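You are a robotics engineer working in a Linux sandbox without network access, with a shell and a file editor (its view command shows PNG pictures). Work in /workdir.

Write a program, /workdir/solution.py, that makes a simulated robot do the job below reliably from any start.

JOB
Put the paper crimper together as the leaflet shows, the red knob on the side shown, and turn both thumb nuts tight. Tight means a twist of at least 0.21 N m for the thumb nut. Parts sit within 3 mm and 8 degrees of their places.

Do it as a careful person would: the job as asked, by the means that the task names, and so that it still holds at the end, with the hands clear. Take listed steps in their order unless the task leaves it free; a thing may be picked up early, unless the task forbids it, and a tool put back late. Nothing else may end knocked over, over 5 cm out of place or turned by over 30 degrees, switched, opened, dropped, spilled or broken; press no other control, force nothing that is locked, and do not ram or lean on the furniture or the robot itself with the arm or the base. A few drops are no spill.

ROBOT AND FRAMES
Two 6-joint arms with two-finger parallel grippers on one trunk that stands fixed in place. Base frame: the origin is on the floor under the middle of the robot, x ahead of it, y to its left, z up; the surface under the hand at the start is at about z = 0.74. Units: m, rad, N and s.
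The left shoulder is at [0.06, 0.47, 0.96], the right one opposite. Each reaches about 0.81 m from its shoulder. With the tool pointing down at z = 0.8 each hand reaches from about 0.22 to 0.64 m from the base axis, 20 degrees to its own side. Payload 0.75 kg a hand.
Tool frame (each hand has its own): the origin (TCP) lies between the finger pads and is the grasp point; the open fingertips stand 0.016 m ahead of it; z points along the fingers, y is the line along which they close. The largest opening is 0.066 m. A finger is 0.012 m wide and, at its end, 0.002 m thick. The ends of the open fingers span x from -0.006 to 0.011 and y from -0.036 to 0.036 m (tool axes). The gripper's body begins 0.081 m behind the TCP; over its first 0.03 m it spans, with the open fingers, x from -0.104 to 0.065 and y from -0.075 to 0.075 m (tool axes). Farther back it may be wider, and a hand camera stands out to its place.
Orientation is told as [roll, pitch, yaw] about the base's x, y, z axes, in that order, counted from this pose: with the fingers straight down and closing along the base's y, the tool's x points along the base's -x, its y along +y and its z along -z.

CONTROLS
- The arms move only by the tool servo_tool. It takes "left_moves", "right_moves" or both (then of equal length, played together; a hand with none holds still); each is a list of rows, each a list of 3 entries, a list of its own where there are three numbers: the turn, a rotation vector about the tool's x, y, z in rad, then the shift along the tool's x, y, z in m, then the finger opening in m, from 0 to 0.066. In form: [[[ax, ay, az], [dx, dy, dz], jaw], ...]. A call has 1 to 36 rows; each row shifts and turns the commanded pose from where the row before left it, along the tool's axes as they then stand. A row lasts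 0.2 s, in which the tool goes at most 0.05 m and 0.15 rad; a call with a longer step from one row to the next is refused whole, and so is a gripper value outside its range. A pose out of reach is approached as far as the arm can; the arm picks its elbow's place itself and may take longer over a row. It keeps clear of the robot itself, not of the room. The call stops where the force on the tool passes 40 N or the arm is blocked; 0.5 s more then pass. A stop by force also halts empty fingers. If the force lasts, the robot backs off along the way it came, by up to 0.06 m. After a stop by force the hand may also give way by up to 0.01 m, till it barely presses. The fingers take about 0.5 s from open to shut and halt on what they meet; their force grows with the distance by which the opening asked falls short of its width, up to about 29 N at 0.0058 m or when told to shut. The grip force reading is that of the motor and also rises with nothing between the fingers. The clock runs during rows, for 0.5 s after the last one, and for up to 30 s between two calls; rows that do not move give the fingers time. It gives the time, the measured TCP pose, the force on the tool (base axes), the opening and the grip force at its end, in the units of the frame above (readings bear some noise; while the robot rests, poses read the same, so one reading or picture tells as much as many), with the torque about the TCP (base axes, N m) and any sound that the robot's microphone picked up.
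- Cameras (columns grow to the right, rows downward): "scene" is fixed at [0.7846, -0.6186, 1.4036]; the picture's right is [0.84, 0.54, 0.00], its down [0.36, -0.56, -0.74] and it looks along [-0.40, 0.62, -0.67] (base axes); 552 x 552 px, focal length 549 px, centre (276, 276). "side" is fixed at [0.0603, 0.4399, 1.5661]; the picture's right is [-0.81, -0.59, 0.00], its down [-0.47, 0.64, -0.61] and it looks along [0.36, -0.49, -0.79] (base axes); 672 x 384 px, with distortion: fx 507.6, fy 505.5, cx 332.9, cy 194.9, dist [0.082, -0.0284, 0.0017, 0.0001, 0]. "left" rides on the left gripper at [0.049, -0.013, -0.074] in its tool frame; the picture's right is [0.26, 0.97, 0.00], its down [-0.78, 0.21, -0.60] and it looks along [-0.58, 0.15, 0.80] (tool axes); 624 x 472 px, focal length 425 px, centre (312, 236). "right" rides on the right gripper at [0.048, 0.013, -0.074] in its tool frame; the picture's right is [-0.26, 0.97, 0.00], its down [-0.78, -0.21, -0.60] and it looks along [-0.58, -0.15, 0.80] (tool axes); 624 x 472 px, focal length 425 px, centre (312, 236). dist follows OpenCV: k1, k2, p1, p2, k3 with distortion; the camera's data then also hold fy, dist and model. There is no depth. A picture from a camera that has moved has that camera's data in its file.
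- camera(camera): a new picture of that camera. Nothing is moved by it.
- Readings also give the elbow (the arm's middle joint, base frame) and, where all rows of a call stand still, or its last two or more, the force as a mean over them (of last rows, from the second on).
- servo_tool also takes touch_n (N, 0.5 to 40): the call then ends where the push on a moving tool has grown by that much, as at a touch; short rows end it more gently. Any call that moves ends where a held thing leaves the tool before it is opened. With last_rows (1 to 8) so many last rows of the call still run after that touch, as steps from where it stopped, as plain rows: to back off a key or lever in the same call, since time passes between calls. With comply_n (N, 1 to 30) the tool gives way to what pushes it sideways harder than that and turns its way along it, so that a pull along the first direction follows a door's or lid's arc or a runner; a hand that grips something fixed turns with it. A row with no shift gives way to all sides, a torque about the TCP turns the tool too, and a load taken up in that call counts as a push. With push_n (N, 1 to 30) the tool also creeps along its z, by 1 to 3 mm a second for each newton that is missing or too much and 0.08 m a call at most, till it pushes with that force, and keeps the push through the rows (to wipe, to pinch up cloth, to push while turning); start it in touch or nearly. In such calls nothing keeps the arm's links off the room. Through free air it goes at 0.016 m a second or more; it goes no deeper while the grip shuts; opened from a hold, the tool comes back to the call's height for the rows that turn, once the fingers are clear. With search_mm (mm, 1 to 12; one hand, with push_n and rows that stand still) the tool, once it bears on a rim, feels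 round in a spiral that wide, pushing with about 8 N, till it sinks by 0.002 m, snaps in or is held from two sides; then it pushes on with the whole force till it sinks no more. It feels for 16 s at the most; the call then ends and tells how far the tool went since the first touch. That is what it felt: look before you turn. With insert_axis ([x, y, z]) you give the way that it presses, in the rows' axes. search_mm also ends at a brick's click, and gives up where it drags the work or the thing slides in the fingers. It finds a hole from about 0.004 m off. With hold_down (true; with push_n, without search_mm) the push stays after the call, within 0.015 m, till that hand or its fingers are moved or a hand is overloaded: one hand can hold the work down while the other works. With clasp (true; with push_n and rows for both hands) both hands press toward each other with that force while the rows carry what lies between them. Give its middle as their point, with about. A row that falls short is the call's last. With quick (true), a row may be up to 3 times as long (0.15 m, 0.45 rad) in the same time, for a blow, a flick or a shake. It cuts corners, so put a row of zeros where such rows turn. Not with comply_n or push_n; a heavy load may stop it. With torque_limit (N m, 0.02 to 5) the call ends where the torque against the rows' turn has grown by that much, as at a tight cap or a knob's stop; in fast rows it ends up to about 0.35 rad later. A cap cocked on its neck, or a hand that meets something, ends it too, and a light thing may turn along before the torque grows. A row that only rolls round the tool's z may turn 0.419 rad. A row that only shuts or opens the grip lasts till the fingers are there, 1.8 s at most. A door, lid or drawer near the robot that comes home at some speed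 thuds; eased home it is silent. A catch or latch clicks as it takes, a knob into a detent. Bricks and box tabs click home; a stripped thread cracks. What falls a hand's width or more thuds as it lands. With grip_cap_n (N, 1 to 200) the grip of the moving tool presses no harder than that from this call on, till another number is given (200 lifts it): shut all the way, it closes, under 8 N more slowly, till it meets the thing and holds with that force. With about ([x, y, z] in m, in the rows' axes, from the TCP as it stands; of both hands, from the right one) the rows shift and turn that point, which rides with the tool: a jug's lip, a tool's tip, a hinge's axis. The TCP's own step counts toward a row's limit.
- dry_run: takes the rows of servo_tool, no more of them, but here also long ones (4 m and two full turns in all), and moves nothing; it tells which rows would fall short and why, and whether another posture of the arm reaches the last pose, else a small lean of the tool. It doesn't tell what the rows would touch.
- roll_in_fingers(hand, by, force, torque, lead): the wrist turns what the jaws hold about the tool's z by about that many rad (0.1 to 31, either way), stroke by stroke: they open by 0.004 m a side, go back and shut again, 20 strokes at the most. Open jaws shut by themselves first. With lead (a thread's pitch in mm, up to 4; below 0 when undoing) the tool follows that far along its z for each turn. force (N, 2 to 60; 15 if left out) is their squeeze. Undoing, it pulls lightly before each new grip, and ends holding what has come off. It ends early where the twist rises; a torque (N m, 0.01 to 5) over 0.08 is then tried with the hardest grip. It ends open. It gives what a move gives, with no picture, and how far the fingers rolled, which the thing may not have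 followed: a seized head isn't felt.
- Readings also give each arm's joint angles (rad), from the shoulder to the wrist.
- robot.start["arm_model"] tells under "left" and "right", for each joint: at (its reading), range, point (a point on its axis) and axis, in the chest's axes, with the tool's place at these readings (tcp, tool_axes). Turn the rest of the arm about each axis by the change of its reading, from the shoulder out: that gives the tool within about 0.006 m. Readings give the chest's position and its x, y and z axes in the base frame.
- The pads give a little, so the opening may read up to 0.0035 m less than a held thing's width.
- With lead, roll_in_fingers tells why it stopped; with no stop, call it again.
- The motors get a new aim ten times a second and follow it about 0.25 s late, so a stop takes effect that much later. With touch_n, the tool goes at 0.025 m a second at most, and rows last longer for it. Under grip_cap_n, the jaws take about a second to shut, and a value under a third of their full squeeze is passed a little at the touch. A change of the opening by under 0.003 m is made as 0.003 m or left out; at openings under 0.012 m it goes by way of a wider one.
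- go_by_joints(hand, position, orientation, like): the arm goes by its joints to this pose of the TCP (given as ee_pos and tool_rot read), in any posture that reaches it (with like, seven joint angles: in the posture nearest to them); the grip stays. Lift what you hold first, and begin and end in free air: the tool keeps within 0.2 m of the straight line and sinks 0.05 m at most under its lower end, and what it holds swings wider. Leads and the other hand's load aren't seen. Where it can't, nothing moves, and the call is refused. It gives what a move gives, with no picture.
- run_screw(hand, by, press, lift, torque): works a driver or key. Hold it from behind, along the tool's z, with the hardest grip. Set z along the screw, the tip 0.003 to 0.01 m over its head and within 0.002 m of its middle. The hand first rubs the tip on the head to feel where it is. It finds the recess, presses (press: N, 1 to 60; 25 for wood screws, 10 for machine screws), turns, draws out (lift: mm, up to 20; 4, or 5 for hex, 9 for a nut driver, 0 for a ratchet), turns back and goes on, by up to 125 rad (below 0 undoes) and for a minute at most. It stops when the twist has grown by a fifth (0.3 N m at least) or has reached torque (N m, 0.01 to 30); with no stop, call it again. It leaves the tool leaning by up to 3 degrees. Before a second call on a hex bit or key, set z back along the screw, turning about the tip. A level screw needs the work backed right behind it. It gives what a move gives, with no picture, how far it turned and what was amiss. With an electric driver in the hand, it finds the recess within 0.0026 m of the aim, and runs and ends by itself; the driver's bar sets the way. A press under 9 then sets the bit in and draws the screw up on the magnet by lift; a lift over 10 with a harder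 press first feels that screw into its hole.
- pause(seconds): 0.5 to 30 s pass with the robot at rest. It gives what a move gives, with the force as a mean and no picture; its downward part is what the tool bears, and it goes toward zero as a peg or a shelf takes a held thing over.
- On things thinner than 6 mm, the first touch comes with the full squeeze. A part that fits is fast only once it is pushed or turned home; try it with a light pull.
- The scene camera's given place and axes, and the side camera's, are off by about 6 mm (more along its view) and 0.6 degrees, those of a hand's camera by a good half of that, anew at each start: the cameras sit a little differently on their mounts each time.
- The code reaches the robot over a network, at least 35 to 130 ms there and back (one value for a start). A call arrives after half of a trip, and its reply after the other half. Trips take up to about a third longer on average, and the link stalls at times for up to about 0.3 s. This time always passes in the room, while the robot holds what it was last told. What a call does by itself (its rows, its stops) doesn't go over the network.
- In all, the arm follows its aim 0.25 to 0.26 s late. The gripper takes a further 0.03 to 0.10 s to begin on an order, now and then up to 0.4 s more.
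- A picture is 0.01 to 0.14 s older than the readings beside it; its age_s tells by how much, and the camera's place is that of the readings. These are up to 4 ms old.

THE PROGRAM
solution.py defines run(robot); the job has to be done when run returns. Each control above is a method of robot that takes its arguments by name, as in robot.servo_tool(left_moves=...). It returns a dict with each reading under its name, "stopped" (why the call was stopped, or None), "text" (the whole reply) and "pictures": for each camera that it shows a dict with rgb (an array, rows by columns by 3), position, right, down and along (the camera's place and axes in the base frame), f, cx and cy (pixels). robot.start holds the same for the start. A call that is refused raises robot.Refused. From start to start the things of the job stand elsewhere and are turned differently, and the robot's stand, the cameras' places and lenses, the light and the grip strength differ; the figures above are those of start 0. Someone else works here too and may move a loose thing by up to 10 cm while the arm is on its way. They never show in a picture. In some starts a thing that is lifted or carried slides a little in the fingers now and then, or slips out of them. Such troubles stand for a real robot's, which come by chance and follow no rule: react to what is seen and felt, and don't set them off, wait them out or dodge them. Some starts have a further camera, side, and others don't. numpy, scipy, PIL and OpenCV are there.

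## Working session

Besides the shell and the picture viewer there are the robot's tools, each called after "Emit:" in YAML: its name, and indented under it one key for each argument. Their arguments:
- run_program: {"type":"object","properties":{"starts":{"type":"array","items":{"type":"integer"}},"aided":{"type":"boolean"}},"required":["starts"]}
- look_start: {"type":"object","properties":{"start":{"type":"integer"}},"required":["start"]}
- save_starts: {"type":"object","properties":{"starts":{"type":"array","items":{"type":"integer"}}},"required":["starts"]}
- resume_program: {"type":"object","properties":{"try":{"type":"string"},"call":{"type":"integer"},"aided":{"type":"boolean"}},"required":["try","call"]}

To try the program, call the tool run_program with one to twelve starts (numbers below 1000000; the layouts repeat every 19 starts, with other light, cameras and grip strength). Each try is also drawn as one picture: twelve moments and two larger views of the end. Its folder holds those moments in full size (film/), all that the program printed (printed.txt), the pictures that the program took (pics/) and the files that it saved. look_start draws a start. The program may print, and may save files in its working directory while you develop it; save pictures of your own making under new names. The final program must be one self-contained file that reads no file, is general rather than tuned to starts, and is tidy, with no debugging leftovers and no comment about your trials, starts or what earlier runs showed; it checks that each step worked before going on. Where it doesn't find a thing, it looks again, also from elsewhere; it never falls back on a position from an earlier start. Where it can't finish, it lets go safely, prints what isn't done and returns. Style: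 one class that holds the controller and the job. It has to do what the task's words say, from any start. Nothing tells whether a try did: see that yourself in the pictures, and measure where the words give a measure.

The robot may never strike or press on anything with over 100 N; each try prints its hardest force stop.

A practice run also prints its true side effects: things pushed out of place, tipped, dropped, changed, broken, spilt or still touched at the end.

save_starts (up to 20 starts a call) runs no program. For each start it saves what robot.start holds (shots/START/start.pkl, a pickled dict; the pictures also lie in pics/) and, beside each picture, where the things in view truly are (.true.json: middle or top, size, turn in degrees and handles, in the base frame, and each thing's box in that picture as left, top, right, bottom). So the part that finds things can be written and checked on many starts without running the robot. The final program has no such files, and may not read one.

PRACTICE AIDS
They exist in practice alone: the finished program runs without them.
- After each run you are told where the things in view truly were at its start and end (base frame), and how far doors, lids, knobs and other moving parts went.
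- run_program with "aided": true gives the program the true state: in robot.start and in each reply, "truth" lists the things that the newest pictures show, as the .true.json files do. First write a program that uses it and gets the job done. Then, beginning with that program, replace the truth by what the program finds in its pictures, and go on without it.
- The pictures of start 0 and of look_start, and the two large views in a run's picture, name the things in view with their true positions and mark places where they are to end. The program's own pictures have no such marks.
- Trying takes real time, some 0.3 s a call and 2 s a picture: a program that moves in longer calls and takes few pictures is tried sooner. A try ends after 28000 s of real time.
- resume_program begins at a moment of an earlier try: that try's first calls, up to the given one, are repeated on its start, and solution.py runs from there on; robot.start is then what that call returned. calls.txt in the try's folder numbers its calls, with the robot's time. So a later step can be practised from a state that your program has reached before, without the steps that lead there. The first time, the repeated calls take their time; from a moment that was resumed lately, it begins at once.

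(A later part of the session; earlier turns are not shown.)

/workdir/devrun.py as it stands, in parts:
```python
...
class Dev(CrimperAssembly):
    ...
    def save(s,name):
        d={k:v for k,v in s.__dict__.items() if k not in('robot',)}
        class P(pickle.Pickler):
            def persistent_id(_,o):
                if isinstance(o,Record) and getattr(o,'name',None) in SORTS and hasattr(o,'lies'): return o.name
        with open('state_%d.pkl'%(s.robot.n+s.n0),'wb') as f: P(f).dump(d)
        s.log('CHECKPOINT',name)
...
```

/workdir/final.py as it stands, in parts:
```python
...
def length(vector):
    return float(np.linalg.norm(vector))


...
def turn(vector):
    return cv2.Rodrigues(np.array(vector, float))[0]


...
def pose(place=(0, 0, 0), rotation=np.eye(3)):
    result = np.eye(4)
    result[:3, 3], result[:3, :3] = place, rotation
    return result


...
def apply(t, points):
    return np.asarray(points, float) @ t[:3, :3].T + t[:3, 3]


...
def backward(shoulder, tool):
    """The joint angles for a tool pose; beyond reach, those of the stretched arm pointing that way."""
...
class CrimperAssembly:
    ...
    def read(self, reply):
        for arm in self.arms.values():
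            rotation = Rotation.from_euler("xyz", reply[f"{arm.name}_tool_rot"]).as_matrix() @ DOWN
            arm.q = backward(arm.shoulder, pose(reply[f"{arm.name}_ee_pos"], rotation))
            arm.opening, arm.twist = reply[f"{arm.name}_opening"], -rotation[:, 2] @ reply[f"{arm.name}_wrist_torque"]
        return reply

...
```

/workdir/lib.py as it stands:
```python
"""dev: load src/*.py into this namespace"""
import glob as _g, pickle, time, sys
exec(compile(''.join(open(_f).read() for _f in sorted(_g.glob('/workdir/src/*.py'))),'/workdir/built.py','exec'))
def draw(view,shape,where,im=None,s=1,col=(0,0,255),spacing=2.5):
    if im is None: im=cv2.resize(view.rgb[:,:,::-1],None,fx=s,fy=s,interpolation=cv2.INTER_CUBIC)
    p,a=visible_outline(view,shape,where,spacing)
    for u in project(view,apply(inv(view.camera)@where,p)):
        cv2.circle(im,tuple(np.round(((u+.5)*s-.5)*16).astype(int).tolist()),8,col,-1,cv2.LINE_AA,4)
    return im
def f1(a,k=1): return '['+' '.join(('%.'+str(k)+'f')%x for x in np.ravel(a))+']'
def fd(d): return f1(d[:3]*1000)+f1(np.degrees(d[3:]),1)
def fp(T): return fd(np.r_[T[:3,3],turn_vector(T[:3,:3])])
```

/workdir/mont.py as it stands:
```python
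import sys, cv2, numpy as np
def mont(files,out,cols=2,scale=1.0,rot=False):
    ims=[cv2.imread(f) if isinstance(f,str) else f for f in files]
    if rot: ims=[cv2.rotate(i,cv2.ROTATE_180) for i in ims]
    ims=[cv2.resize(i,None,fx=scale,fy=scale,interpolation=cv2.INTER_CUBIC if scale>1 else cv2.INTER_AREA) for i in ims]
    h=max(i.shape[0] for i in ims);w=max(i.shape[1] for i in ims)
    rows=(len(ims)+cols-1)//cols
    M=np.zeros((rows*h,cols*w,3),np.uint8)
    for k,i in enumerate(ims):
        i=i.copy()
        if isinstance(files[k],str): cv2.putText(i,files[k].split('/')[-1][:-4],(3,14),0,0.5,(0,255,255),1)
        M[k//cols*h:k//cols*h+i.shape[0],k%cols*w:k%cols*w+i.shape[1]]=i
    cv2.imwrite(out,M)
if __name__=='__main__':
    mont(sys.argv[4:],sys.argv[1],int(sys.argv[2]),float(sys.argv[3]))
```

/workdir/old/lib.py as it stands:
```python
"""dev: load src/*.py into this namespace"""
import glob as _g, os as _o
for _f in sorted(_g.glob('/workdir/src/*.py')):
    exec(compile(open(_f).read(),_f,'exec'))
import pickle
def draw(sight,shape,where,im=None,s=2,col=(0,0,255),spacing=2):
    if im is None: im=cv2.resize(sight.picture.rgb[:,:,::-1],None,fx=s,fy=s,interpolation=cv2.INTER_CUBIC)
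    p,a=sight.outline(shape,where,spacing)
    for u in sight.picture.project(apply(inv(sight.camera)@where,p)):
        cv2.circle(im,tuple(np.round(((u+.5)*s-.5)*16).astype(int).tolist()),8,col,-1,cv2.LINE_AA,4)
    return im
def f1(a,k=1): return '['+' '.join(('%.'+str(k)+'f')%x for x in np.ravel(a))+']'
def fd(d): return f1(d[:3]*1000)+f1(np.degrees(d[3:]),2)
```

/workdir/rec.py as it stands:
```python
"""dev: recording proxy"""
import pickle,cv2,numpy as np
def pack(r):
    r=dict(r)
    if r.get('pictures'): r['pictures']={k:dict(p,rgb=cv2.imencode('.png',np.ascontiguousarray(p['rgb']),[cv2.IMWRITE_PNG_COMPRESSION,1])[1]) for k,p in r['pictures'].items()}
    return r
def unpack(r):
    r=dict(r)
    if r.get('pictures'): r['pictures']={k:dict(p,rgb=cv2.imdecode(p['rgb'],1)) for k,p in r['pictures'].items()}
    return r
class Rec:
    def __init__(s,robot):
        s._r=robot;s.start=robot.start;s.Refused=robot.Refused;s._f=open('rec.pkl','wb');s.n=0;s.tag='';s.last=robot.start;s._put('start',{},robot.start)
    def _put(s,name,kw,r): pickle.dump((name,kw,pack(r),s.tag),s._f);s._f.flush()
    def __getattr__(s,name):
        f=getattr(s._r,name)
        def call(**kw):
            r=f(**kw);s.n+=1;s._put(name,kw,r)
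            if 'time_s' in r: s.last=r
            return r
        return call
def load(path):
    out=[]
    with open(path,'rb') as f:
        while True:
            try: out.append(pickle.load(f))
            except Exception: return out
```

View /workdir/v/a.png

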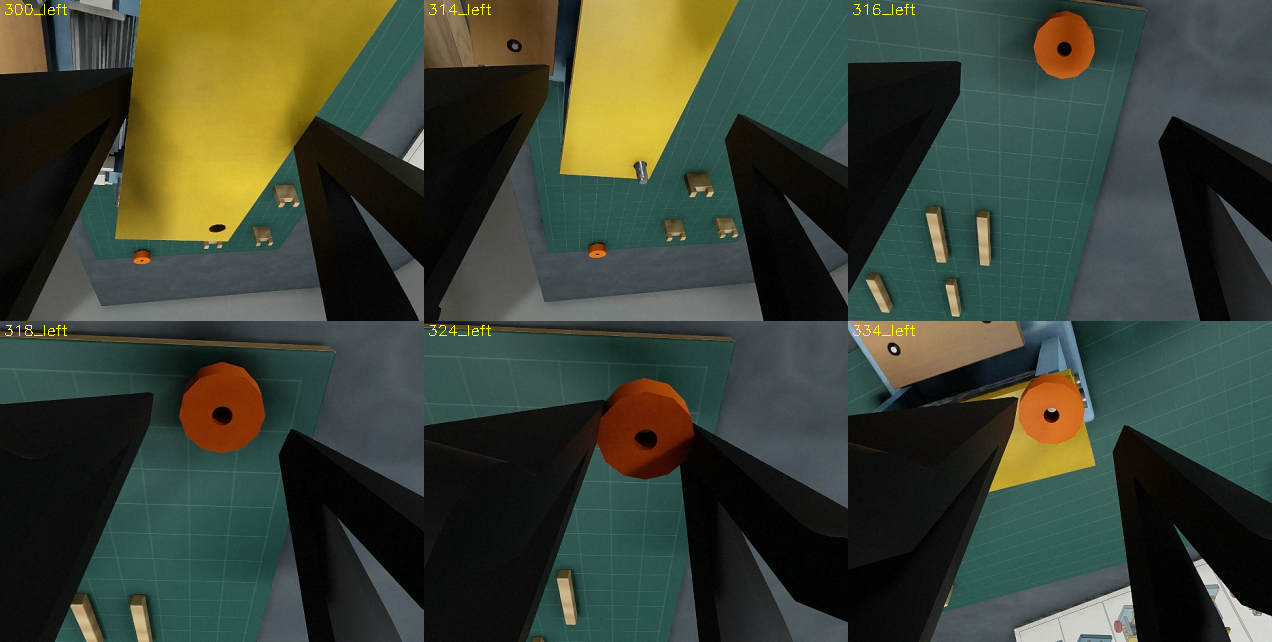

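```bash
cd /workdir; ls runs/055_start229/pics | grep png | awk -F_ '$1>=335 && $1<=375' | tr '\n' ' '; ./py mont.py v/a.png 3 0.68 $(ls runs/055_start229/pics/*.png | awk -F'[/_]' '$5>=336 && $5<=375' | head -6); cat > /tmp/j.py <<'E'
from lib import *
from rec import load
import sys
R=load(sys.argv[1]+'/rec.pkl'); s=sys.argv[4]; sh=np.array([0.06,0.47*(1 if s=='left' else -1),0.96])
told=None
for n,(name,kw,r,_) in enumerate(R):
    if name=='camera' or name=='start': continue
    rot=Rotation.from_euler('xyz',r[s+'_tool_rot']).as_matrix()@DOWN
    m=pose(r[s+'_ee_pos'],rot)
    if name=='go_by_joints' and kw['hand']==s: told=pose(kw['position'],Rotation.from_euler('xyz',kw['orientation']).as_matrix()@DOWN)
    rows=kw.get(s+'_moves') or []
    for a,b,_ in rows: told=told@pose(b,turn(a))
    if int(sys.argv[2])<=n<int(sys.argv[3]):
        q=backward(sh,m); aim=backward(sh,told)
        print(n,len(rows),'aim',f1(aim*1000,0),'q-aim',f1((q-aim)*1000,0),'z',round(m[2,3]*1000,1),'wr',round(length(told[:3,3]-HAND_LENGTH*told[:3,2]-sh)*1000,1),r['stopped'] or '',[l for l in r['text'].split('\n') if not l.startswith(('left_','right_','time_s','chest'))][:2])
E
./py /tmp/j.py runs/055_start229 298 313 left | cut -c1-220;  ./py /tmp/j.py runs/055_start238 617 631 right | cut -c1-260
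```

```text
336_left.png 337_left.png 347_left.png 350_left.png 352_left.png 353_left.png 356_left.png 361_left.png 363_left.png 365_left.png 367_left.png 369_left.png 371_left.png 373_left.png 374_left.png 299 19 aim [-841 902 595 7 1652 -2053] q-aim [-4 5 20 3 -7 -1] z 913.2 wr 593.9  ["left joints allow a turn about the tool's z of: [5.061, -0.873]"]
302 4 aim [-841 917 680 7 1540 -2048] q-aim [1 7 19 -1 -9 -4] z 878.1 wr 588.2  ["left joints allow a turn about the tool's z of: [5.061, -0.873]"]
303 1 aim [-847 915 674 11 1540 -2046] q-aim [3 9 14 -3 1 -4] z 881.0 wr 588.6  ["left joints allow a turn about the tool's z of: [5.061, -0.873]"]
304 1 aim [-844 892 682 7 1540 -2050] q-aim [-1 34 19 0 -6 -2] z 876.3 wr 588.0  ["left joints allow a turn about the tool's z of: [5.061, -0.873]"]
305 1 aim [-844 892 682 7 1540 -2050] q-aim [1 31 24 3 -9 -0] z 876.0 wr 588.0  ["left joints allow a turn about the tool's z of: [5.061, -0.873]"]
306 31 aim [-857 893 681 6 1534 2043] q-aim [-2 24 17 0 -10 -9] z 882.3 wr 588.1  ["left joints allow a turn about the tool's z of: [0.873, -5.061]"]
307 1 aim [-860 886 690 7 1525 2034] q-aim [-0 32 7 -1 -0 1] z 882.3 wr 587.4  ["left joints allow a turn about the tool's z of: [0.873, -5.061]"]
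308 1 aim [-860 886 690 7 1525 2034] q-aim [-1 32 7 0 2 1] z 882.3 wr 587.4  ["left joints allow a turn about the tool's z of: [0.873, -5.061]"]
309 31 aim [-846 886 690 7 1529 -2043] q-aim [-1 31 -3 -0 6 6] z 885.7 wr 587.4  ["left joints allow a turn about the tool's z of: [5.061, -0.873]"]
311 1 aim [-846 886 690 7 1529 -2043] q-aim [-1 30 4 1 -2 4] z 884.0 wr 587.4  ["left joints allow a turn about the tool's z of: [5.061, -0.873]"]
312 3 aim [-846 837 595 7 1641 -2043] q-aim [-1 36 44 1 -23 -3] z 925.3 wr 593.8  ["left joints allow a turn about the tool's z of: [5.061, -0.873]"]
617 0 aim [753 723 831 28 1548 -1992] q-aim [-2 50 16 2 -3 -2] z 918.6 wr 575.5  []
618 36 aim [1203 658 1319 -503 1141 1688] q-aim [-2 7 -7 8 8 -4] z 861.5 wr 512.8  ["right joints allow a turn about the tool's z of: [1.222, -4.712]"]
619 2 aim [1203 716 1345 -527 1070 1738] q-aim [-2 7 -9 12 8 -11] z 825.1 wr 508.6  ["right joints allow a turn about the tool's z of: [1.222, -4.712]"]
621 6 aim [1143 835 1298 -560 972 1749] q-aim [1 7 10 9 4 -9] z 772.1 wr 516.2  ["right joints allow a turn about the tool's z of: [1.222, -4.712]"]
622 1 aim [1106 786 1402 -595 852 1652] q-aim [19 44 -13 21 10 7] z 757.2 wr 498.9  ["right joints allow a turn about the tool's z of: [1.396, -4.712]"]
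623 1 aim [1081 749 1436 -609 824 1614] q-aim [32 58 -3 21 1 25] z 758.9 wr 493.0  ["right joints allow a turn about the tool's z of: [1.396, -4.538]"]
624 1 aim [1062 733 1429 -610 828 1586] q-aim [22 70 4 27 3 21] z 760.0 wr 494.2  ["right joints allow a turn about the tool's z of: [1.396, -4.538]"]
625 1 aim [1047 733 1396 -606 828 1556] q-aim [33 61 18 29 6 12] z 769.7 wr 500.0  ["right joints allow a turn about the tool's z of: [1.396, -4.538]"]
626 1 aim [1030 745 1367 -605 828 1547] q-aim [35 44 18 25 5 13] z 780.5 wr 504.9  ["right joints allow a turn about the tool's z of: [1.396, -4.538]"]
627 1 aim [1007 775 1334 -591 832 1517] q-aim [36 15 26 19 2 7] z 787.4 wr 510.4  ["right joints allow a turn about the tool's z of: [1.396, -4.538]"]
628 1 aim [985 819 1290 -573 840 1487] q-aim [48 -5 34 23 -4 24] z 782.6 wr 517.5  ["right joints allow a turn about the tool's z of: [1.571, -4.538]"]
629 1 aim [963 851 1259 -568 850 1454] q-aim [67 -17 28 28 13 40] z 781.7 wr 522.3  ["right joints allow a turn about the tool's z of: [1.571, -4.538]"]
630 1 aim [939 873 1247 -568 841 1425] q-aim [93 -40 42 27 24 73] z 781.8 wr 524.1 stopped in row 1 (right hand): the force on the tool passed its limit at 40 N (the readings are from after the stop); the commanded pose is now the measured one ["right joints a
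```

View /workdir/v/a.png

```text
The path /workdir/v/a.png does not exist. Please provide a valid path.
```

```bash
cd /workdir; ./py mont.py v/a.png 3 0.68 $(for n in 336 337 347 350 352 353; do echo runs/055_start229/pics/${n}_left.png; done); cat > /tmp/s.py <<'E'
from lib import *
from rec import load
import glob,re
out=[]
for d in sorted(glob.glob('runs/04[78]_*')+glob.glob('runs/05[45]_*')):
    R=load(d+'/rec.pkl'); first={}
    for l in open(d+'/log.txt'):
        m=re.match(r'\s*(\d+)\s+\d+\s+orbit (.) 2\.05',l)
        if not m: continue
        n=int(m[1]); s={'l':'left','r':'right'}[m[2]]; sh=np.array([0.06,0.47*(1 if s=='left' else -1),0.96])
        if R[n][2]['stopped']: continue
        P=lambda k:np.array(R[k][2][s+'_ee_pos'])
        k=n-3
        while R[k][0]=='camera': k-=1
        wr=length(P(n)+[0,0,HAND_LENGTH]-sh)
        out.append((wr*1000,(P(n-1)-P(k))[2]*1000,(P(n)-P(n-1))[2]*1000,s not in first,int(d.split('start')[1]))); first[s]=1
out=np.array(out); np.save('/tmp/s.npy',out)
for lo,hi in((540,565),(565,572),(572,577),(577,582),(582,586),(586,600)):
    o=out[(out[:,0]>=lo)&(out[:,0]<hi)]
    if len(o): print(lo,hi,len(o),'relax dz %.1f sd %.1f min %.1f'%(o[:,1].mean(),o[:,1].std(),o[:,1].min()),'orbit dz %.1f sd %.1f max %.1f'%(o[:,2].mean(),o[:,2].std(),o[:,2].max()),'first:',f1(np.sort(o[o[:,3]>0][:,2])[-5:]))
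E
./py /tmp/s.py
```

```text
540 565 128 relax dz -0.2 sd 1.0 min -4.8 orbit dz -0.2 sd 0.3 max 1.6 first: [0.0 0.1 0.2 1.0 1.6]
565 572 155 relax dz -0.1 sd 1.4 min -4.7 orbit dz -0.2 sd 0.4 max 2.3 first: [0.0 0.7 1.3 1.5 2.3]
572 577 111 relax dz 0.2 sd 0.8 min -2.1 orbit dz -0.2 sd 0.3 max 2.3 first: [-0.2 -0.2 -0.1 0.0 2.3]
577 582 49 relax dz 1.0 sd 1.6 min -0.9 orbit dz -0.3 sd 0.3 max 0.4 first: [-0.4 -0.4 -0.3 -0.3 0.0]
582 586 18 relax dz 0.0 sd 0.8 min -1.2 orbit dz -0.3 sd 0.3 max 0.5 first: [-0.4 -0.2 0.5]
586 600 11 relax dz -0.8 sd 1.9 min -5.0 orbit dz 0.5 sd 2.0 max 6.3 first: [-0.1 6.3]
```

View /workdir/v/a.png

```text
The path /workdir/v/a.png does not exist. Please provide a valid path.
```

```bash
cd /workdir; ls -la v/; cat > /tmp/s2.py <<'E'
from lib import *
import glob,re
def st(x,y,a):
    T=pose((x/1e3,y/1e3,0),turn(a*DEG*Z))
    return [round(length((apply(T,np.array(p)*MM)-[0.06,0.47*s,0])[:2])*1000) for p,s in(((-17,58,0),1),((17,-58,0),-1))]
for d in sorted(glob.glob('runs/04[78]_*')+glob.glob('runs/05[45]_*')):
    L=open(d+'/log.txt').read()
    f=lambda pat:[st(*map(float,m)) for m in re.findall(pat+r'.*-> None \[(\S+) (\S+) (\S+)\]',L)]
    head=L.split('>put_back')[0]
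    print(d[5:],'hauls',len(re.findall(r' haul ',head)),'spot',re.findall(r'>draw_frame (\[.*?\])',head)[:1],'feed',f(' install feed'),'bridge',f(' install bridge'),'tighten',f(' tighten thumb'))
E
./py /tmp/s2.py
```

```text
total 9680
drwxr-xr-x  2 agent agent    4096 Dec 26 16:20 .
drwxr-xr-x 11 agent agent    4096 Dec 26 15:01 ..
-rw-r--r--  1 agent agent  173570 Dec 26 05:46 col.pkl
-rw-r--r--  1 agent agent 1647329 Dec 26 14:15 leaf.png
-rw-r--r--  1 agent agent     687 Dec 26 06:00 o1.txt
-rw-r--r--  1 agent agent     697 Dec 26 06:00 o2.txt
-rw-r--r--  1 agent agent 4043224 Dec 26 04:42 scenes_a.png
-rw-r--r--  1 agent agent 4019909 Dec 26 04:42 scenes_b.png
047_start114 hauls 2 spot [] feed [[559, 564]] bridge [[559, 563]] tighten [[557, 564], [562, 562], [562, 561], [564, 572]]
047_start116 hauls 2 spot [] feed [[559, 570]] bridge [[559, 570]] tighten [[551, 575], [560, 554], [559, 554], [562, 552]]
047_start118 hauls 1 spot [] feed [[538, 562]] bridge [[538, 562]] tighten [[534, 564], [538, 563], [540, 562], [539, 562]]
047_start122 hauls 1 spot [] feed [[556, 563]] bridge [[556, 563]] tighten [[553, 566], [556, 564], [557, 564], [557, 565]]
047_start123 hauls 2 spot [] feed [[560, 562]] bridge [[561, 562]] tighten [[558, 564], [561, 559], [561, 559], [561, 560]]
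047_start127 hauls 1 spot [] feed [[556, 560]] bridge [[556, 562]] tighten [[553, 567], [558, 570], [558, 570], [559, 571]]
047_start132 hauls 1 spot [] feed [[522, 565]] bridge [[522, 566]] tighten [[520, 568], [529, 559], [529, 560], [530, 559]]
048_start139 hauls 2 spot [] feed [[559, 563]] bridge [[559, 563]] tighten [[556, 565], [559, 562], [559, 563], [560, 564]]
048_start144 hauls 1 spot [] feed [[557, 560]] bridge [[558, 560]] tighten [[555, 562], [558, 561], [556, 562], [557, 561]]
048_start145 hauls 1 spot [] feed [[529, 567]] bridge [[528, 568]] tighten [[528, 569], [530, 569], [530, 569], [530, 569]]
048_start147 hauls 2 spot [] feed [[554, 557]] bridge [[555, 557]] tighten [[547, 563], [549, 558], [549, 558], [550, 558]]
048_start148 hauls 3 spot [] feed [[572, 556]] bridge [[559, 562]] tighten [[537, 588], [559, 555], [556, 556], [557, 556]]
048_start149 hauls 1 spot [] feed [[536, 561]] bridge [[536, 561]] tighten [[536, 561], [541, 557], [541, 557], [542, 556]]
048_start153 hauls 2 spot [] feed [[575, 562]] bridge [[575, 562]] tighten [[573, 566], [580, 562], [567, 567], [572, 564]]
054_start207 hauls 1 spot ['[435 -15 750]'] feed [[556, 564]] bridge [[557, 563]] tighten [[549, 570], [553, 565], [553, 566], [554, 566]]
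054_start210 hauls 1 spot ['[445 -15 750]'] feed [[572, 562]] bridge [[571, 562]] tighten [[567, 566], [572, 562], [571, 562], [572, 561]]
054_start211 hauls 2 spot ['[435 -15 750]'] feed [[558, 561]] bridge [[559, 560]] tighten [[553, 565], [558, 560], [558, 561], [559, 561]]
054_start212 hauls 1 spot ['[415 5 750]'] feed [[530, 567]] bridge [[530, 567]] tighten [[528, 568], [533, 562], [533, 560], [533, 563]]
054_start215 hauls 1 spot ['[435 -15 750]'] feed [[568, 552]] bridge [[569, 552]] tighten [[566, 555], [570, 554], [569, 553], [569, 553]]
054_start216 hauls 1 spot ['[435 -15 750]'] feed [[558, 555]] bridge [[558, 556]] tighten [[556, 558], [562, 553], [561, 554], [562, 554]]
054_start219 hauls 1 spot ['[440 -15 750]'] feed [[565, 561]] bridge [[565, 561]] tighten [[561, 564], [565, 562], [565, 561], [567, 560]]
055_start210 hauls 1 spot ['[445 -15 750]'] feed [[571, 563]] bridge [[571, 562]] tighten [[562, 569], [567, 563], [570, 564], [570, 564]]
055_start213 hauls 1 spot ['[420 0 750]'] feed [[537, 570]] bridge [[537, 570]] tighten [[535, 570], [544, 569], [545, 569], [545, 569]]
055_start214 hauls 1 spot ['[435 -15 750]'] feed [[556, 559]] bridge [[558, 558]] tighten [[555, 559], [561, 553], [560, 554], [561, 555]]
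055_start217 hauls 2 spot ['[435 -15 750]'] feed [[560, 561]] bridge [[560, 561]] tighten [[556, 564], [563, 558], [563, 558], [564, 560]]
055_start226 hauls 1 spot ['[435 -15 750]'] feed [[557, 558]] bridge [[556, 559]] tighten [[552, 563], [557, 553], [558, 552], [558, 552]]
055_start229 hauls 1 spot ['[445 -15 750]'] feed [[578, 563]] bridge [[577, 562]] tighten []
055_start238 hauls 1 spot ['[445 -15 750]'] feed [[566, 564]] bridge [[565, 565]] tighten [[563, 567], [576, 555], [577, 555], [578, 555]]
```

```bash
cd /workdir; ./py mont.py v/nut229.png 3 0.68 $(for n in 336 337 347 350 352 353; do echo runs/055_start229/pics/${n}_left.png; done); ls v; sed -n '1,91p;215,230p' src/85_hand.py; sed -n '20,120p' src/75_find.py
```

```text
col.pkl
leaf.png
nut229.png
o1.txt
o2.txt
scenes_a.png
scenes_b.png

    # Taking and leaving parts

    def set_jaw(self, arm, opening):
        arm.jaw = min(opening, OPEN)
        return self.drive(arm, [], rest=1)

    def relocate(self, part, view, widely):
        """Finds a loose part again in a close view, near its last place or else anywhere in the view."""
        sort = part.sort
        self.orient(view, self.things(but=part))
        finds = [rated_fit(view, sort, part.pose, 1.5 * sort.slack)]
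        if widely or not finds[0].good:
            finds += self.search(view, sort, 0.35)
        finds = [found for found in finds if found.good and found.shown > 0.2]
        if finds:
            part.pose = max(finds, key=lambda found: found.merit - 3 * length((found.pose - part.pose)[:3, 3])).pose
        return bool(finds)

    def hover(self, arm, part, goals, choice):
        """Brings the open hand over a part, looking and planning anew until it is there; gives the plan, if any."""
        plan, seen = self.plan(arm, part, goals, choice), False
        for look in range(1, 7):
            if plan is None:
                break
            error = difference(self.tool(arm), plan.tool @ pose(-self.HOVER * Z))
            if seen and length(error[:3]) < 0.018 and length(error[3:]) < 15 * DEG:
                return plan
            self.make_way(arm)
            arm.jaw = OPEN
            self.travel(arm, plan.tool @ pose(-self.HOVER * Z))
            view = self.look(arm)
            seen = self.relocate(part, view, widely=True)
            if not seen:
                part.pose = None
                break
            self.spot_cradles([view], 0.5)
            plan = self.plan(arm, part, goals, choice, stay=0.05 * look)
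        return None

    def close_in(self, arm, part, plan):
        """Puts the fingers round a part, after a last look from just above it; says whether it was still there."""
        room = self.room(hand_solids(plan.tool, plan.grip.width + 16 * MM)[1:], self.things(but=part))
        arm.jaw = min(plan.grip.width + np.clip(16 * MM + 2 * (room - 4 * MM), 8 * MM, 16 * MM), OPEN)
        skin = apply(inv(plan.tool) @ plan.start, part.sort.shape.skin)
        self.glide(arm, plan.tool @ pose((skin[np.abs(skin[:, 0]) < 0.06, 2].min() - 22 * MM) * Z))
        part.pose = plan.start
        if not self.relocate(part, self.look(arm), widely=False) or length((part.pose - plan.start)[:3, 3]) > 6 * MM:
            return False
        goal = pose((part.pose - plan.start)[:3, 3]) @ plan.tool
        self.glide(arm, goal, speed=0.04)
        self.settle(arm, goal, 1.2 * MM, tries=3)
        return True

    def take(self, arm, part, goals, choice):
        """Grips a part so that it can be brought to a goal, and lifts it; gives the plan if the hand then holds it."""
        plan = self.hover(arm, part, goals, choice)
        if plan is None or not self.close_in(arm, part, plan):
            return None
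        self.set_jaw(arm, 0)
        gripped, lay = self.tool(arm), part.pose
        if -4.5 * MM < arm.opening - plan.grip.width < 2 * MM:
            arm.held, part.pose = Record(part=part, pose=inv(plan.grip.tool), width=arm.opening), None
            arm.held.pose[[0, 2], 3] = (inv(gripped) @ lay)[[0, 2], 3]
            self.glide(arm, self.within_reach(arm, lifted(gripped, 0.035)))
            if self.inspect(arm, self.look(arm), 2.5):
                return plan
            if self.holds(arm):
                self.glide(arm, lifted(gripped, 1.5 * MM))
        part.pose = lay
        self.let_go(arm, plan.grip.width + 10 * MM, self.HOVER)
        return None

    def holds(self, arm):
        return arm.held is not None and arm.opening > arm.held.width - 5 * MM

    def inspect(self, arm, view, slack):
        """Finds how the held part sits between the fingers, and says whether it is still there."""
        if not self.holds(arm):
            return False
        held, sort = arm.held, arm.held.part.sort
        self.orient(view, self.things())
        for scale in (slack, 5):
            basis = adjoint(inv(held.pose)) @ (scale * spread((1, 0.3, 1), (1, 2, 0.8)))
            basis[3:][np.diag(sort.slack)[3:] == 0] = 0
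            found = rated_fit(view, sort, view.tool @ held.pose, basis)
            if found.there:
                held.pose = inv(view.tool) @ found.pose
                return True
        return False

            self.glide(arm, self.over_seat(part, twin, part.entry + 12 * MM), speed=0.04)
            self.place_frame(self.frame(), 2 * MM, 0.02)
        self.put_down(arm)
        return False
    def height(self, shape, where):
        """How far a solid is above the mat or the table."""
        points = apply(where, shape.skin)
        return (points[:, 2] - np.where(self.inside_mat(points) > 0, MAT_TOP, TABLE_TOP)).min()

    def seated(self, but=None):
        return [(part.sort.shape, self.frame() @ part.seat) for part in self.parts if part.seated and part is not but]

    def loose(self, but=None):
        parts = [(part.sort.shape, part.pose) for part in self.parts if part.pose is not None and part is not but]
        return parts + [(CRADLE, where) for where in self.cradles]

    def things(self, but=None):
        """The (solid, pose) of everything on the table."""
        return [(FRAME, self.frame())] + self.seated(but) + self.loose(but)

    def lies(self, sort, place):
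        """The ways in which a thing may lie at a place; a block may also lean on the mat's edge."""
        if sort not in (BRASS, NYLON) or abs(self.inside_mat(place)) > 0.02:
            return sort.lies
        inward = [self.inside_mat(place + MM * way) - self.inside_mat(place - MM * way) for way in (X, Y, Z)]
        axis = unit(np.cross(inward, Z))
        return [(turn(tilt * DEG * axis) @ rotation, 0) for rotation, _ in sort.lies for tilt in (0, 20, 38)]

    def search(self, view, sort, shown):
        """The things of a sort of which a view shows at least a share."""
        votes, finds = np.where(coloured(view, sort), np.float32(1), np.float32(-1)) * view.unscreened, []
        blobs = grown(shrunk(view.colours[sort.colours[0]] & (votes > 0), 1), 1)
        _, _, stats, middles = cv2.connectedComponentsWithStats(np.uint8(blobs))
        for area, middle in zip(stats[1:, 4], middles[1:]):
            place = cast(view, middle[None], MAT_TOP + 0.015)[0]
            sizes = np.sort(np.ptp(sort.shape.corners, axis=0)) * view.focal / length(place - view.camera[:3, 3])
            if not 0.25 * sizes[0] * sizes[1] < area < 4 * sizes[1] * sizes[2] or self.inside_mat(place) < -0.045:
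                continue
            guesses = []
            for rotation, clearance in self.lies(sort, place):
                where = pose(place, rotation)
                for _ in range(2):
                    level = apply(where, sort.anchor)[2] - self.height(sort.shape, where) + clearance
                    where = pose(cast(view, middle[None], level)[0] - rotation @ sort.anchor, rotation)
                guesses.append(slide_to_votes(view, votes, sort.shape, where))
            guesses.sort(key=lambda guess: -guess[0])
            fits = [rated_fit(view, sort, where, sort.slack) for _, where in guesses[:6]]
            finds.append(max(fits, key=lambda found: found.merit))
        return [found for found in finds if found.good and found.shown > shown]

    def distinct(self, views, sort, shown):
        """The poses, best first, of the things of a sort that the views show beside those already known."""
        finds, poses = [], []
        for view in views:
            finds += self.search(self.tint(self.orient(view, self.things())), sort, shown)
        for found in finds:
            found.backing = sum(other.merit for other in finds if length((other.pose - found.pose)[:3, 3]) < 0.01)
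        for found in sorted(finds, key=lambda found: -found.merit - 0.3 * found.backing):
            if all(length(found.pose[:2, 3] - other[:2, 3]) > 0.016 for other in poses):
                poses.append(found.pose)
        return poses

    def spot_parts(self, views, shown):
        """Looks in views for the parts whose place is not known; of a pair, the left hand gets the left one."""
        for sort in (KNOB_ROLLER, PLAIN_ROLLER, BRIDGE, FEED_PLATE, NUT, BRASS, NYLON):
            loose = [part for part in self.parts if part.sort is sort and not part.seated]
            poses = [part.pose for part in loose if part.pose is not None]
            if len(poses) < len(loose):
                poses = (poses + self.distinct(views, sort, shown) + [None, None])[:len(loose)]
                for part, where in zip(loose, sorted(poses, key=lambda where: 0 if where is None else -where[1, 3])):
                    part.pose = where

    def spot_cradles(self, views, shown):
        self.cradles += [where for where in self.distinct(views, REST, shown) if self.inside_mat(where[:3, 3]) > 0.015
                         and all(gap(CRADLE, where, *thing) > 0 for thing in self.things()
                                 if thing[0] not in (KNOB_ROLLER.shape, PLAIN_ROLLER.shape))]
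```

View /workdir/v/nut229.png

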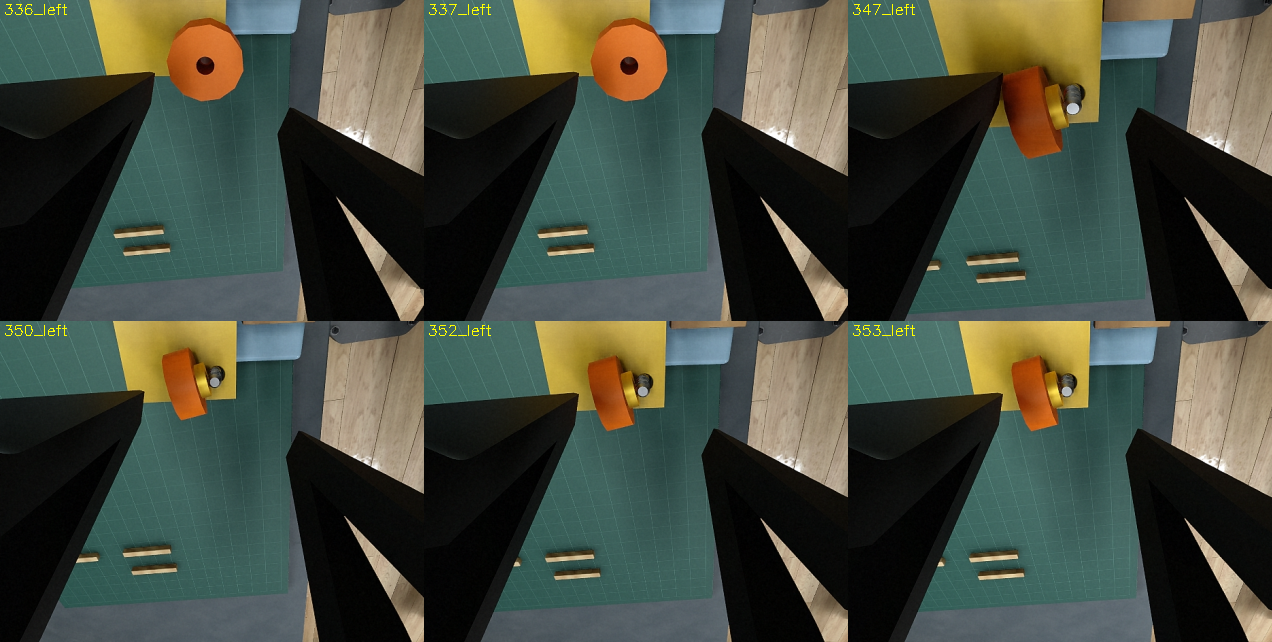

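```bash
cd /workdir && cat src/90_job.py
```

```text
    # The job

    def gaze(self, arm, place, aside, height):
        """Takes a picture of a place from a height above it."""
        way = turn(8 * aside * Z) @ unit((place - arm.shoulder) * [1, 1, 0])
        tool = pose(place + height * (Z - 0.72 * way), turn(np.arctan2(way[1], way[0]) * Z) @ DOWN)
        self.travel(arm, self.within_reach(arm, tool))
        return self.snap(arm)

    def study(self, part):
        """Looks at a part from close by, each time from another side, and forgets its place if it is not there."""
        arm = min(self.arms.values(), key=lambda arm: length(part.pose[:3, 3] - arm.shoulder))
        self.make_way(arm)
        arm.jaw, part.studied = OPEN, part.studied + 1
        view = self.gaze(arm, part.pose[:3, 3], 0.06 * (part.studied % 3 - 1), 0.13)
        if not self.relocate(part, self.tint(self.orient(view)), widely=True):
            part.pose = None

    def sweep(self, arm, aside=0.0):
        """Takes pictures from a hand's stations, or from a little aside of them, and of the frame if it is known."""
        self.make_way(arm)
        self.park(arm)
        views = []
        for x, y, z, yaw, pitch in STATIONS:
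            rotation = turn((yaw * DEG + 5 * aside) * arm.side * Z) @ turn(pitch * DEG * Y) @ DOWN
            self.glide(arm, self.within_reach(arm, pose((x + aside, (y - aside) * arm.side, z), rotation)), speed=0.2)
            views.append(self.snap(arm))
        return views + ([self.gaze(arm, self.frame()[:3, 3], aside, 0.21)] if self.errors.any() else [])

    def survey(self):
        """Calibrates both hands and maps the mat, the frame, the parts and the cradles."""
        views = []
        for arm in self.arms.values():
            self.jump(arm, pose(HOME * [1, arm.side, 1], DOWN))
            arm.parked = True
        for arm in self.arms.values():
            own = self.sweep(arm)
            self.calibrate_camera(arm, own)
            if not self.find_frame(own) and not self.find_frame(self.sweep(arm, 0.05)):
                raise RuntimeError("the frame is not to be seen")
            views += own
        self.map_mat(views)
        self.spot_parts(views, 0.6)
        self.spot_cradles(views, 0.3)

    def hunt(self, part):
        """Looks for a part whose place is not known, with either hand and from more and more stations."""
        for (aside, shown), side in product(((0, 0.6), (0.05, 0.45), (-0.03, 0.3)), (1, -1)):
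            if part.pose is None:
                self.spot_parts(self.sweep(self.arms[side * part.arm.side], aside), shown)
        if part.pose is None:
            raise RuntimeError(f"the {part.sort.name} is not to be seen")

    def check_frame(self, view):
        """Sights the frame, allowing if need be that it has slid; notes and says whether it was found."""
        for shift, angle in ((0.3 * MM, 0.003), (8 * MM, 0.08)):
            self.place_frame(self.frame(), shift, angle)
            self.frame_lost = self.sight_frame(view) is None
            if not self.frame_lost:
                break
        return not self.frame_lost

    def hunt_frame(self):
        for aside, arm in product((0, 0.05), self.arms.values()):
            if self.frame_lost:
                self.place_frame(self.frame(), 0.05, 0.3)
                self.frame_lost = not self.find_frame(self.sweep(arm, aside))
        if self.frame_lost:
            raise RuntimeError("the frame is not to be seen")

    def work_spot(self):
        """The frame's nearest pose on the mat at which each hand stands upright over its own stud."""
        def cost(spot):
            overhang = -self.inside_mat(apply(spot, box(*FRAME.bounds.T))).min()
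            return (8 * max(self.stretch(spot) - 0.56, 0) + 20 * max(overhang - 0.022, 0)
                    + length((spot - self.frame())[:3, 3]))

        places = product(np.arange(0.3, 0.6, 0.005), np.arange(-0.1, 0.1, 0.005), [MAT_TOP + FEET])
        return min(map(pose, places), key=cost)

    def stretch(self, where):
        """How far the farther stud is from its hand's shoulder, with the frame at a pose."""
        return max(length((apply(where, part.seat[:3, 3]) - part.arm.shoulder)[:2]) for part in self.parts[-2:])

    def draw_frame(self, where, choice):
        """Draws the frame toward a pose by one of some grips on its towers, best by one that has farther to go."""
        def cost(pair):
            tools = ends @ pair[1].tool
            return self.strain(pair[0], tools).sum() - 30 * length((tools[1] - tools[0])[:3, 3])

        ends = np.array([self.frame(), where])
        for arm, grip in sorted(product(self.arms.values(), choice), key=cost):
            above, opening = grip.tool @ pose(-0.08 * Z), min(grip.width + 0.02, OPEN)
            if (all(self.reaches(arm, tool) for tool in (*ends @ grip.tool, *ends @ above))
                    and self.room(hand_solids(self.frame() @ grip.tool, opening), self.things()) > 4 * MM):
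                break
        else:
            raise RuntimeError("no hand reaches the frame")
        self.make_way(arm)
        arm.jaw = OPEN
        self.travel(arm, self.frame() @ above)
        if not self.check_frame(self.snap(arm)):
            return
        arm.jaw = opening
        self.settle(arm, self.frame() @ above, 1.5 * MM, tries=2)
        self.glide(arm, self.frame() @ grip.tool)
        self.settle(arm, self.frame() @ grip.tool, 1.5 * MM, tries=3)
        self.set_jaw(arm, 0)
        if abs(arm.opening - grip.width) < 3 * MM:
            self.haul(arm, where)
        self.relax(arm)
        self.let_go(arm, opening, 0.08)
        self.set_jaw(arm, OPEN)
        self.check_frame(self.snap(arm))

    def haul(self, arm, where):
        """Slides the frame by its gripped tower to a pose, aiming past it by as much as friction holds back.

        The frame may turn between the fingers, which a later haul by its other tower undoes.
        """
        hold = inv(self.frame()) @ self.tool(arm)
        self.glide(arm, where @ hold, speed=0.04)
        for _ in range(3):
            if length(difference(self.tool(arm), where @ hold)[:2]) > 7 * MM:
                goal = arm.aim + 0.7 * (self.joints(arm, where @ hold) - arm.q)
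                self.drive(arm, np.linspace(arm.aim, goal, 5)[1:])
        self.place_frame(self.tool(arm) @ inv(hold), 7 * MM, 0.12)

    def push_frame(self, where):
        """Pushes the frame ahead to a pose, step by step, with both fingertips on the near edge of its base."""
        near = pose(-8 * MM * X) @ PUSH
        above = near @ pose(-self.HOVER * Z)
        arm = min(self.arms.values(), key=lambda arm: self.strain(arm, np.array([self.frame(), where]) @ PUSH).sum())
        self.make_way(arm)
        arm.jaw = OPEN
        self.travel(arm, self.frame() @ above)
        if not self.check_frame(self.snap(arm)):
            return
        self.glide(arm, self.frame() @ near)
        self.settle(arm, self.frame() @ near, 1.5 * MM, tries=3)
        for _ in range(25):
            rest = difference(self.tool(arm), where @ PUSH)[0]
            lead = self.joints(arm, pose((0.014 - rest) * X) @ where @ PUSH) - arm.q
            if rest < 8 * MM or not self.drive(arm, [arm.aim + 0.8 * lead]):
                break
        self.place_frame(self.tool(arm) @ inv(PUSH), 7 * MM, 0.12)
        self.relax(arm)
        self.glide(arm, self.frame() @ above)
        self.check_frame(self.snap(arm))

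    def awkward(self, part):
        """Whether a loose part is in the frame's way, or is a block that lies tipped or far from its hand."""
        skin = apply(part.pose, part.sort.shape.skin)
        if not part.sort.spare_grips:
            return clearance(self.frame_way()[:-1], skin).min() < 0.01
        far = length((part.pose[:3, 3] - part.arm.shoulder)[:2]) > 0.58
        return clearance(self.frame_way(), skin).min() < 0.018 or far or abs(part.pose[2, 2]) < np.cos(14 * DEG)

    def shift(self, part):
        """Moves a part to a berth with whichever hand does it more easily; if neither can, has a closer look at it."""
        choice = part.sort.grips + part.sort.spare_grips
        plans = [self.plan(arm, part, self.berths(arm, part), choice) for arm in self.arms.values()]
        plan = min(filter(None, plans), key=lambda plan: plan.cost + 0.1 * (plan.arm is not part.arm), default=None)
        if plan is None:
            self.study(part)
        elif self.take(plan.arm, part, self.berths(plan.arm, part), choice):
            self.put_down(plan.arm)

    def frame_is_handy(self):
        yaw = difference(self.frame(), self.spot)[5]
        return not self.frame_lost and self.stretch(self.frame()) < self.stretch(self.spot) + 0.014 and abs(yaw) < 0.2

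    def clear_way(self):
        """Moves the awkward parts to berths, the nearest first."""
        waiting = [part for part in self.parts if not part.seated]
        for _ in range(4):
            for part in sorted(waiting, key=lambda part: np.inf if part.pose is None else part.pose[0, 3]):
                self.hunt(part)
                if self.awkward(part):
                    self.shift(part)

    def bring_frame(self):
        """Unless the frame stands within easy reach, clears its way and draws it to the work spot."""
        for _ in range(7):
            self.hunt_frame()
            if self.frame_is_handy():
                return
            self.clear_way()
            self.draw_frame(self.spot, STAND.grips)
        if not self.frame_is_handy():
            raise RuntimeError("the frame does not come within reach")

    def install(self, part):
        """Brings a part to its seat, starting anew wherever a step fails."""
        for attempt in range(8):
            self.bring_frame()
            self.hunt(part)
            goals = [lifted(self.frame() @ part.seat, part.sort.drop)]
            plan = self.plan(part.arm, part, goals, part.sort.grips)
            if plan is None or (attempt < 3 and part.sort.spare_grips and plan.cost > 0.3):
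                self.shift(part)
            elif (plan := self.take(part.arm, part, goals, part.sort.grips)) and self.insert(part, plan.twin):
                return
        raise RuntimeError(f"the {part.sort.name} does not go into its place")

    def tighten(self, part, top):
        """Screws a nut down until it is tight, well below the top of its thread."""
        for _ in range(5):
            self.bring_frame()
            part.tight = self.screw_down(part) and part.seat[2, 3] < top - THREAD / 2
            if part.tight:
                return
        raise RuntimeError("a thumb nut does not screw down tight")

    def put_back(self, origin):
        """Slides the finished crimper back to where its frame stood, first sideways and then ahead."""
        for _ in range(4):
            self.hunt_frame()
            ahead, aside = difference(self.frame(), origin)[:2]
            if abs(aside) > 0.03:
                self.draw_frame(pose(-ahead * X) @ origin, PULLS[np.sign(aside)])
            elif ahead > 0.025:
                self.push_frame(pose(-aside * Y) @ origin)
        if self.frame_lost or length(difference(self.frame(), origin)[:2]) > 0.04:
            raise RuntimeError("the crimper does not slide back to where its frame stood")

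    def assemble(self):
        self.survey()
        origin, self.spot = self.frame(), self.work_spot()
        nuts, top = self.parts[-2:], self.parts[-1].seat[2, 3]
        self.clear_way()
        for part in self.parts:
            self.install(part)
            if part.sort is NUT:
                self.tighten(part, top)
        for nut in nuts:
            self.tighten(nut, top)
        self.put_back(origin)

    def withdraw(self):
        """Puts down whatever a hand still holds and takes both hands clear."""
        for arm in self.arms.values():
            if arm.held:
                self.put_down(arm)
            if not arm.parked and arm.jaw == 0:
                self.let_go(arm, OPEN, 0.05)
            self.park(arm)

    def run(self):
        for step in (self.assemble, self.withdraw):
            try:
                step()
            except (RuntimeError, ValueError, cv2.error, self.robot.Refused) as trouble:
                print(f"Stopped: {trouble}")
        undone = [f"{part.sort.name} not in place" for part in self.parts if not part.seated]
        undone += [f"{part.arm.name} thumb nut not tight" for part in self.parts[-2:] if not part.tight]
        print("Not done: " + ", ".join(undone) if undone else "The crimper is put together and both nuts are tight.")


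def run(robot):
    CrimperAssembly(robot).run()
```

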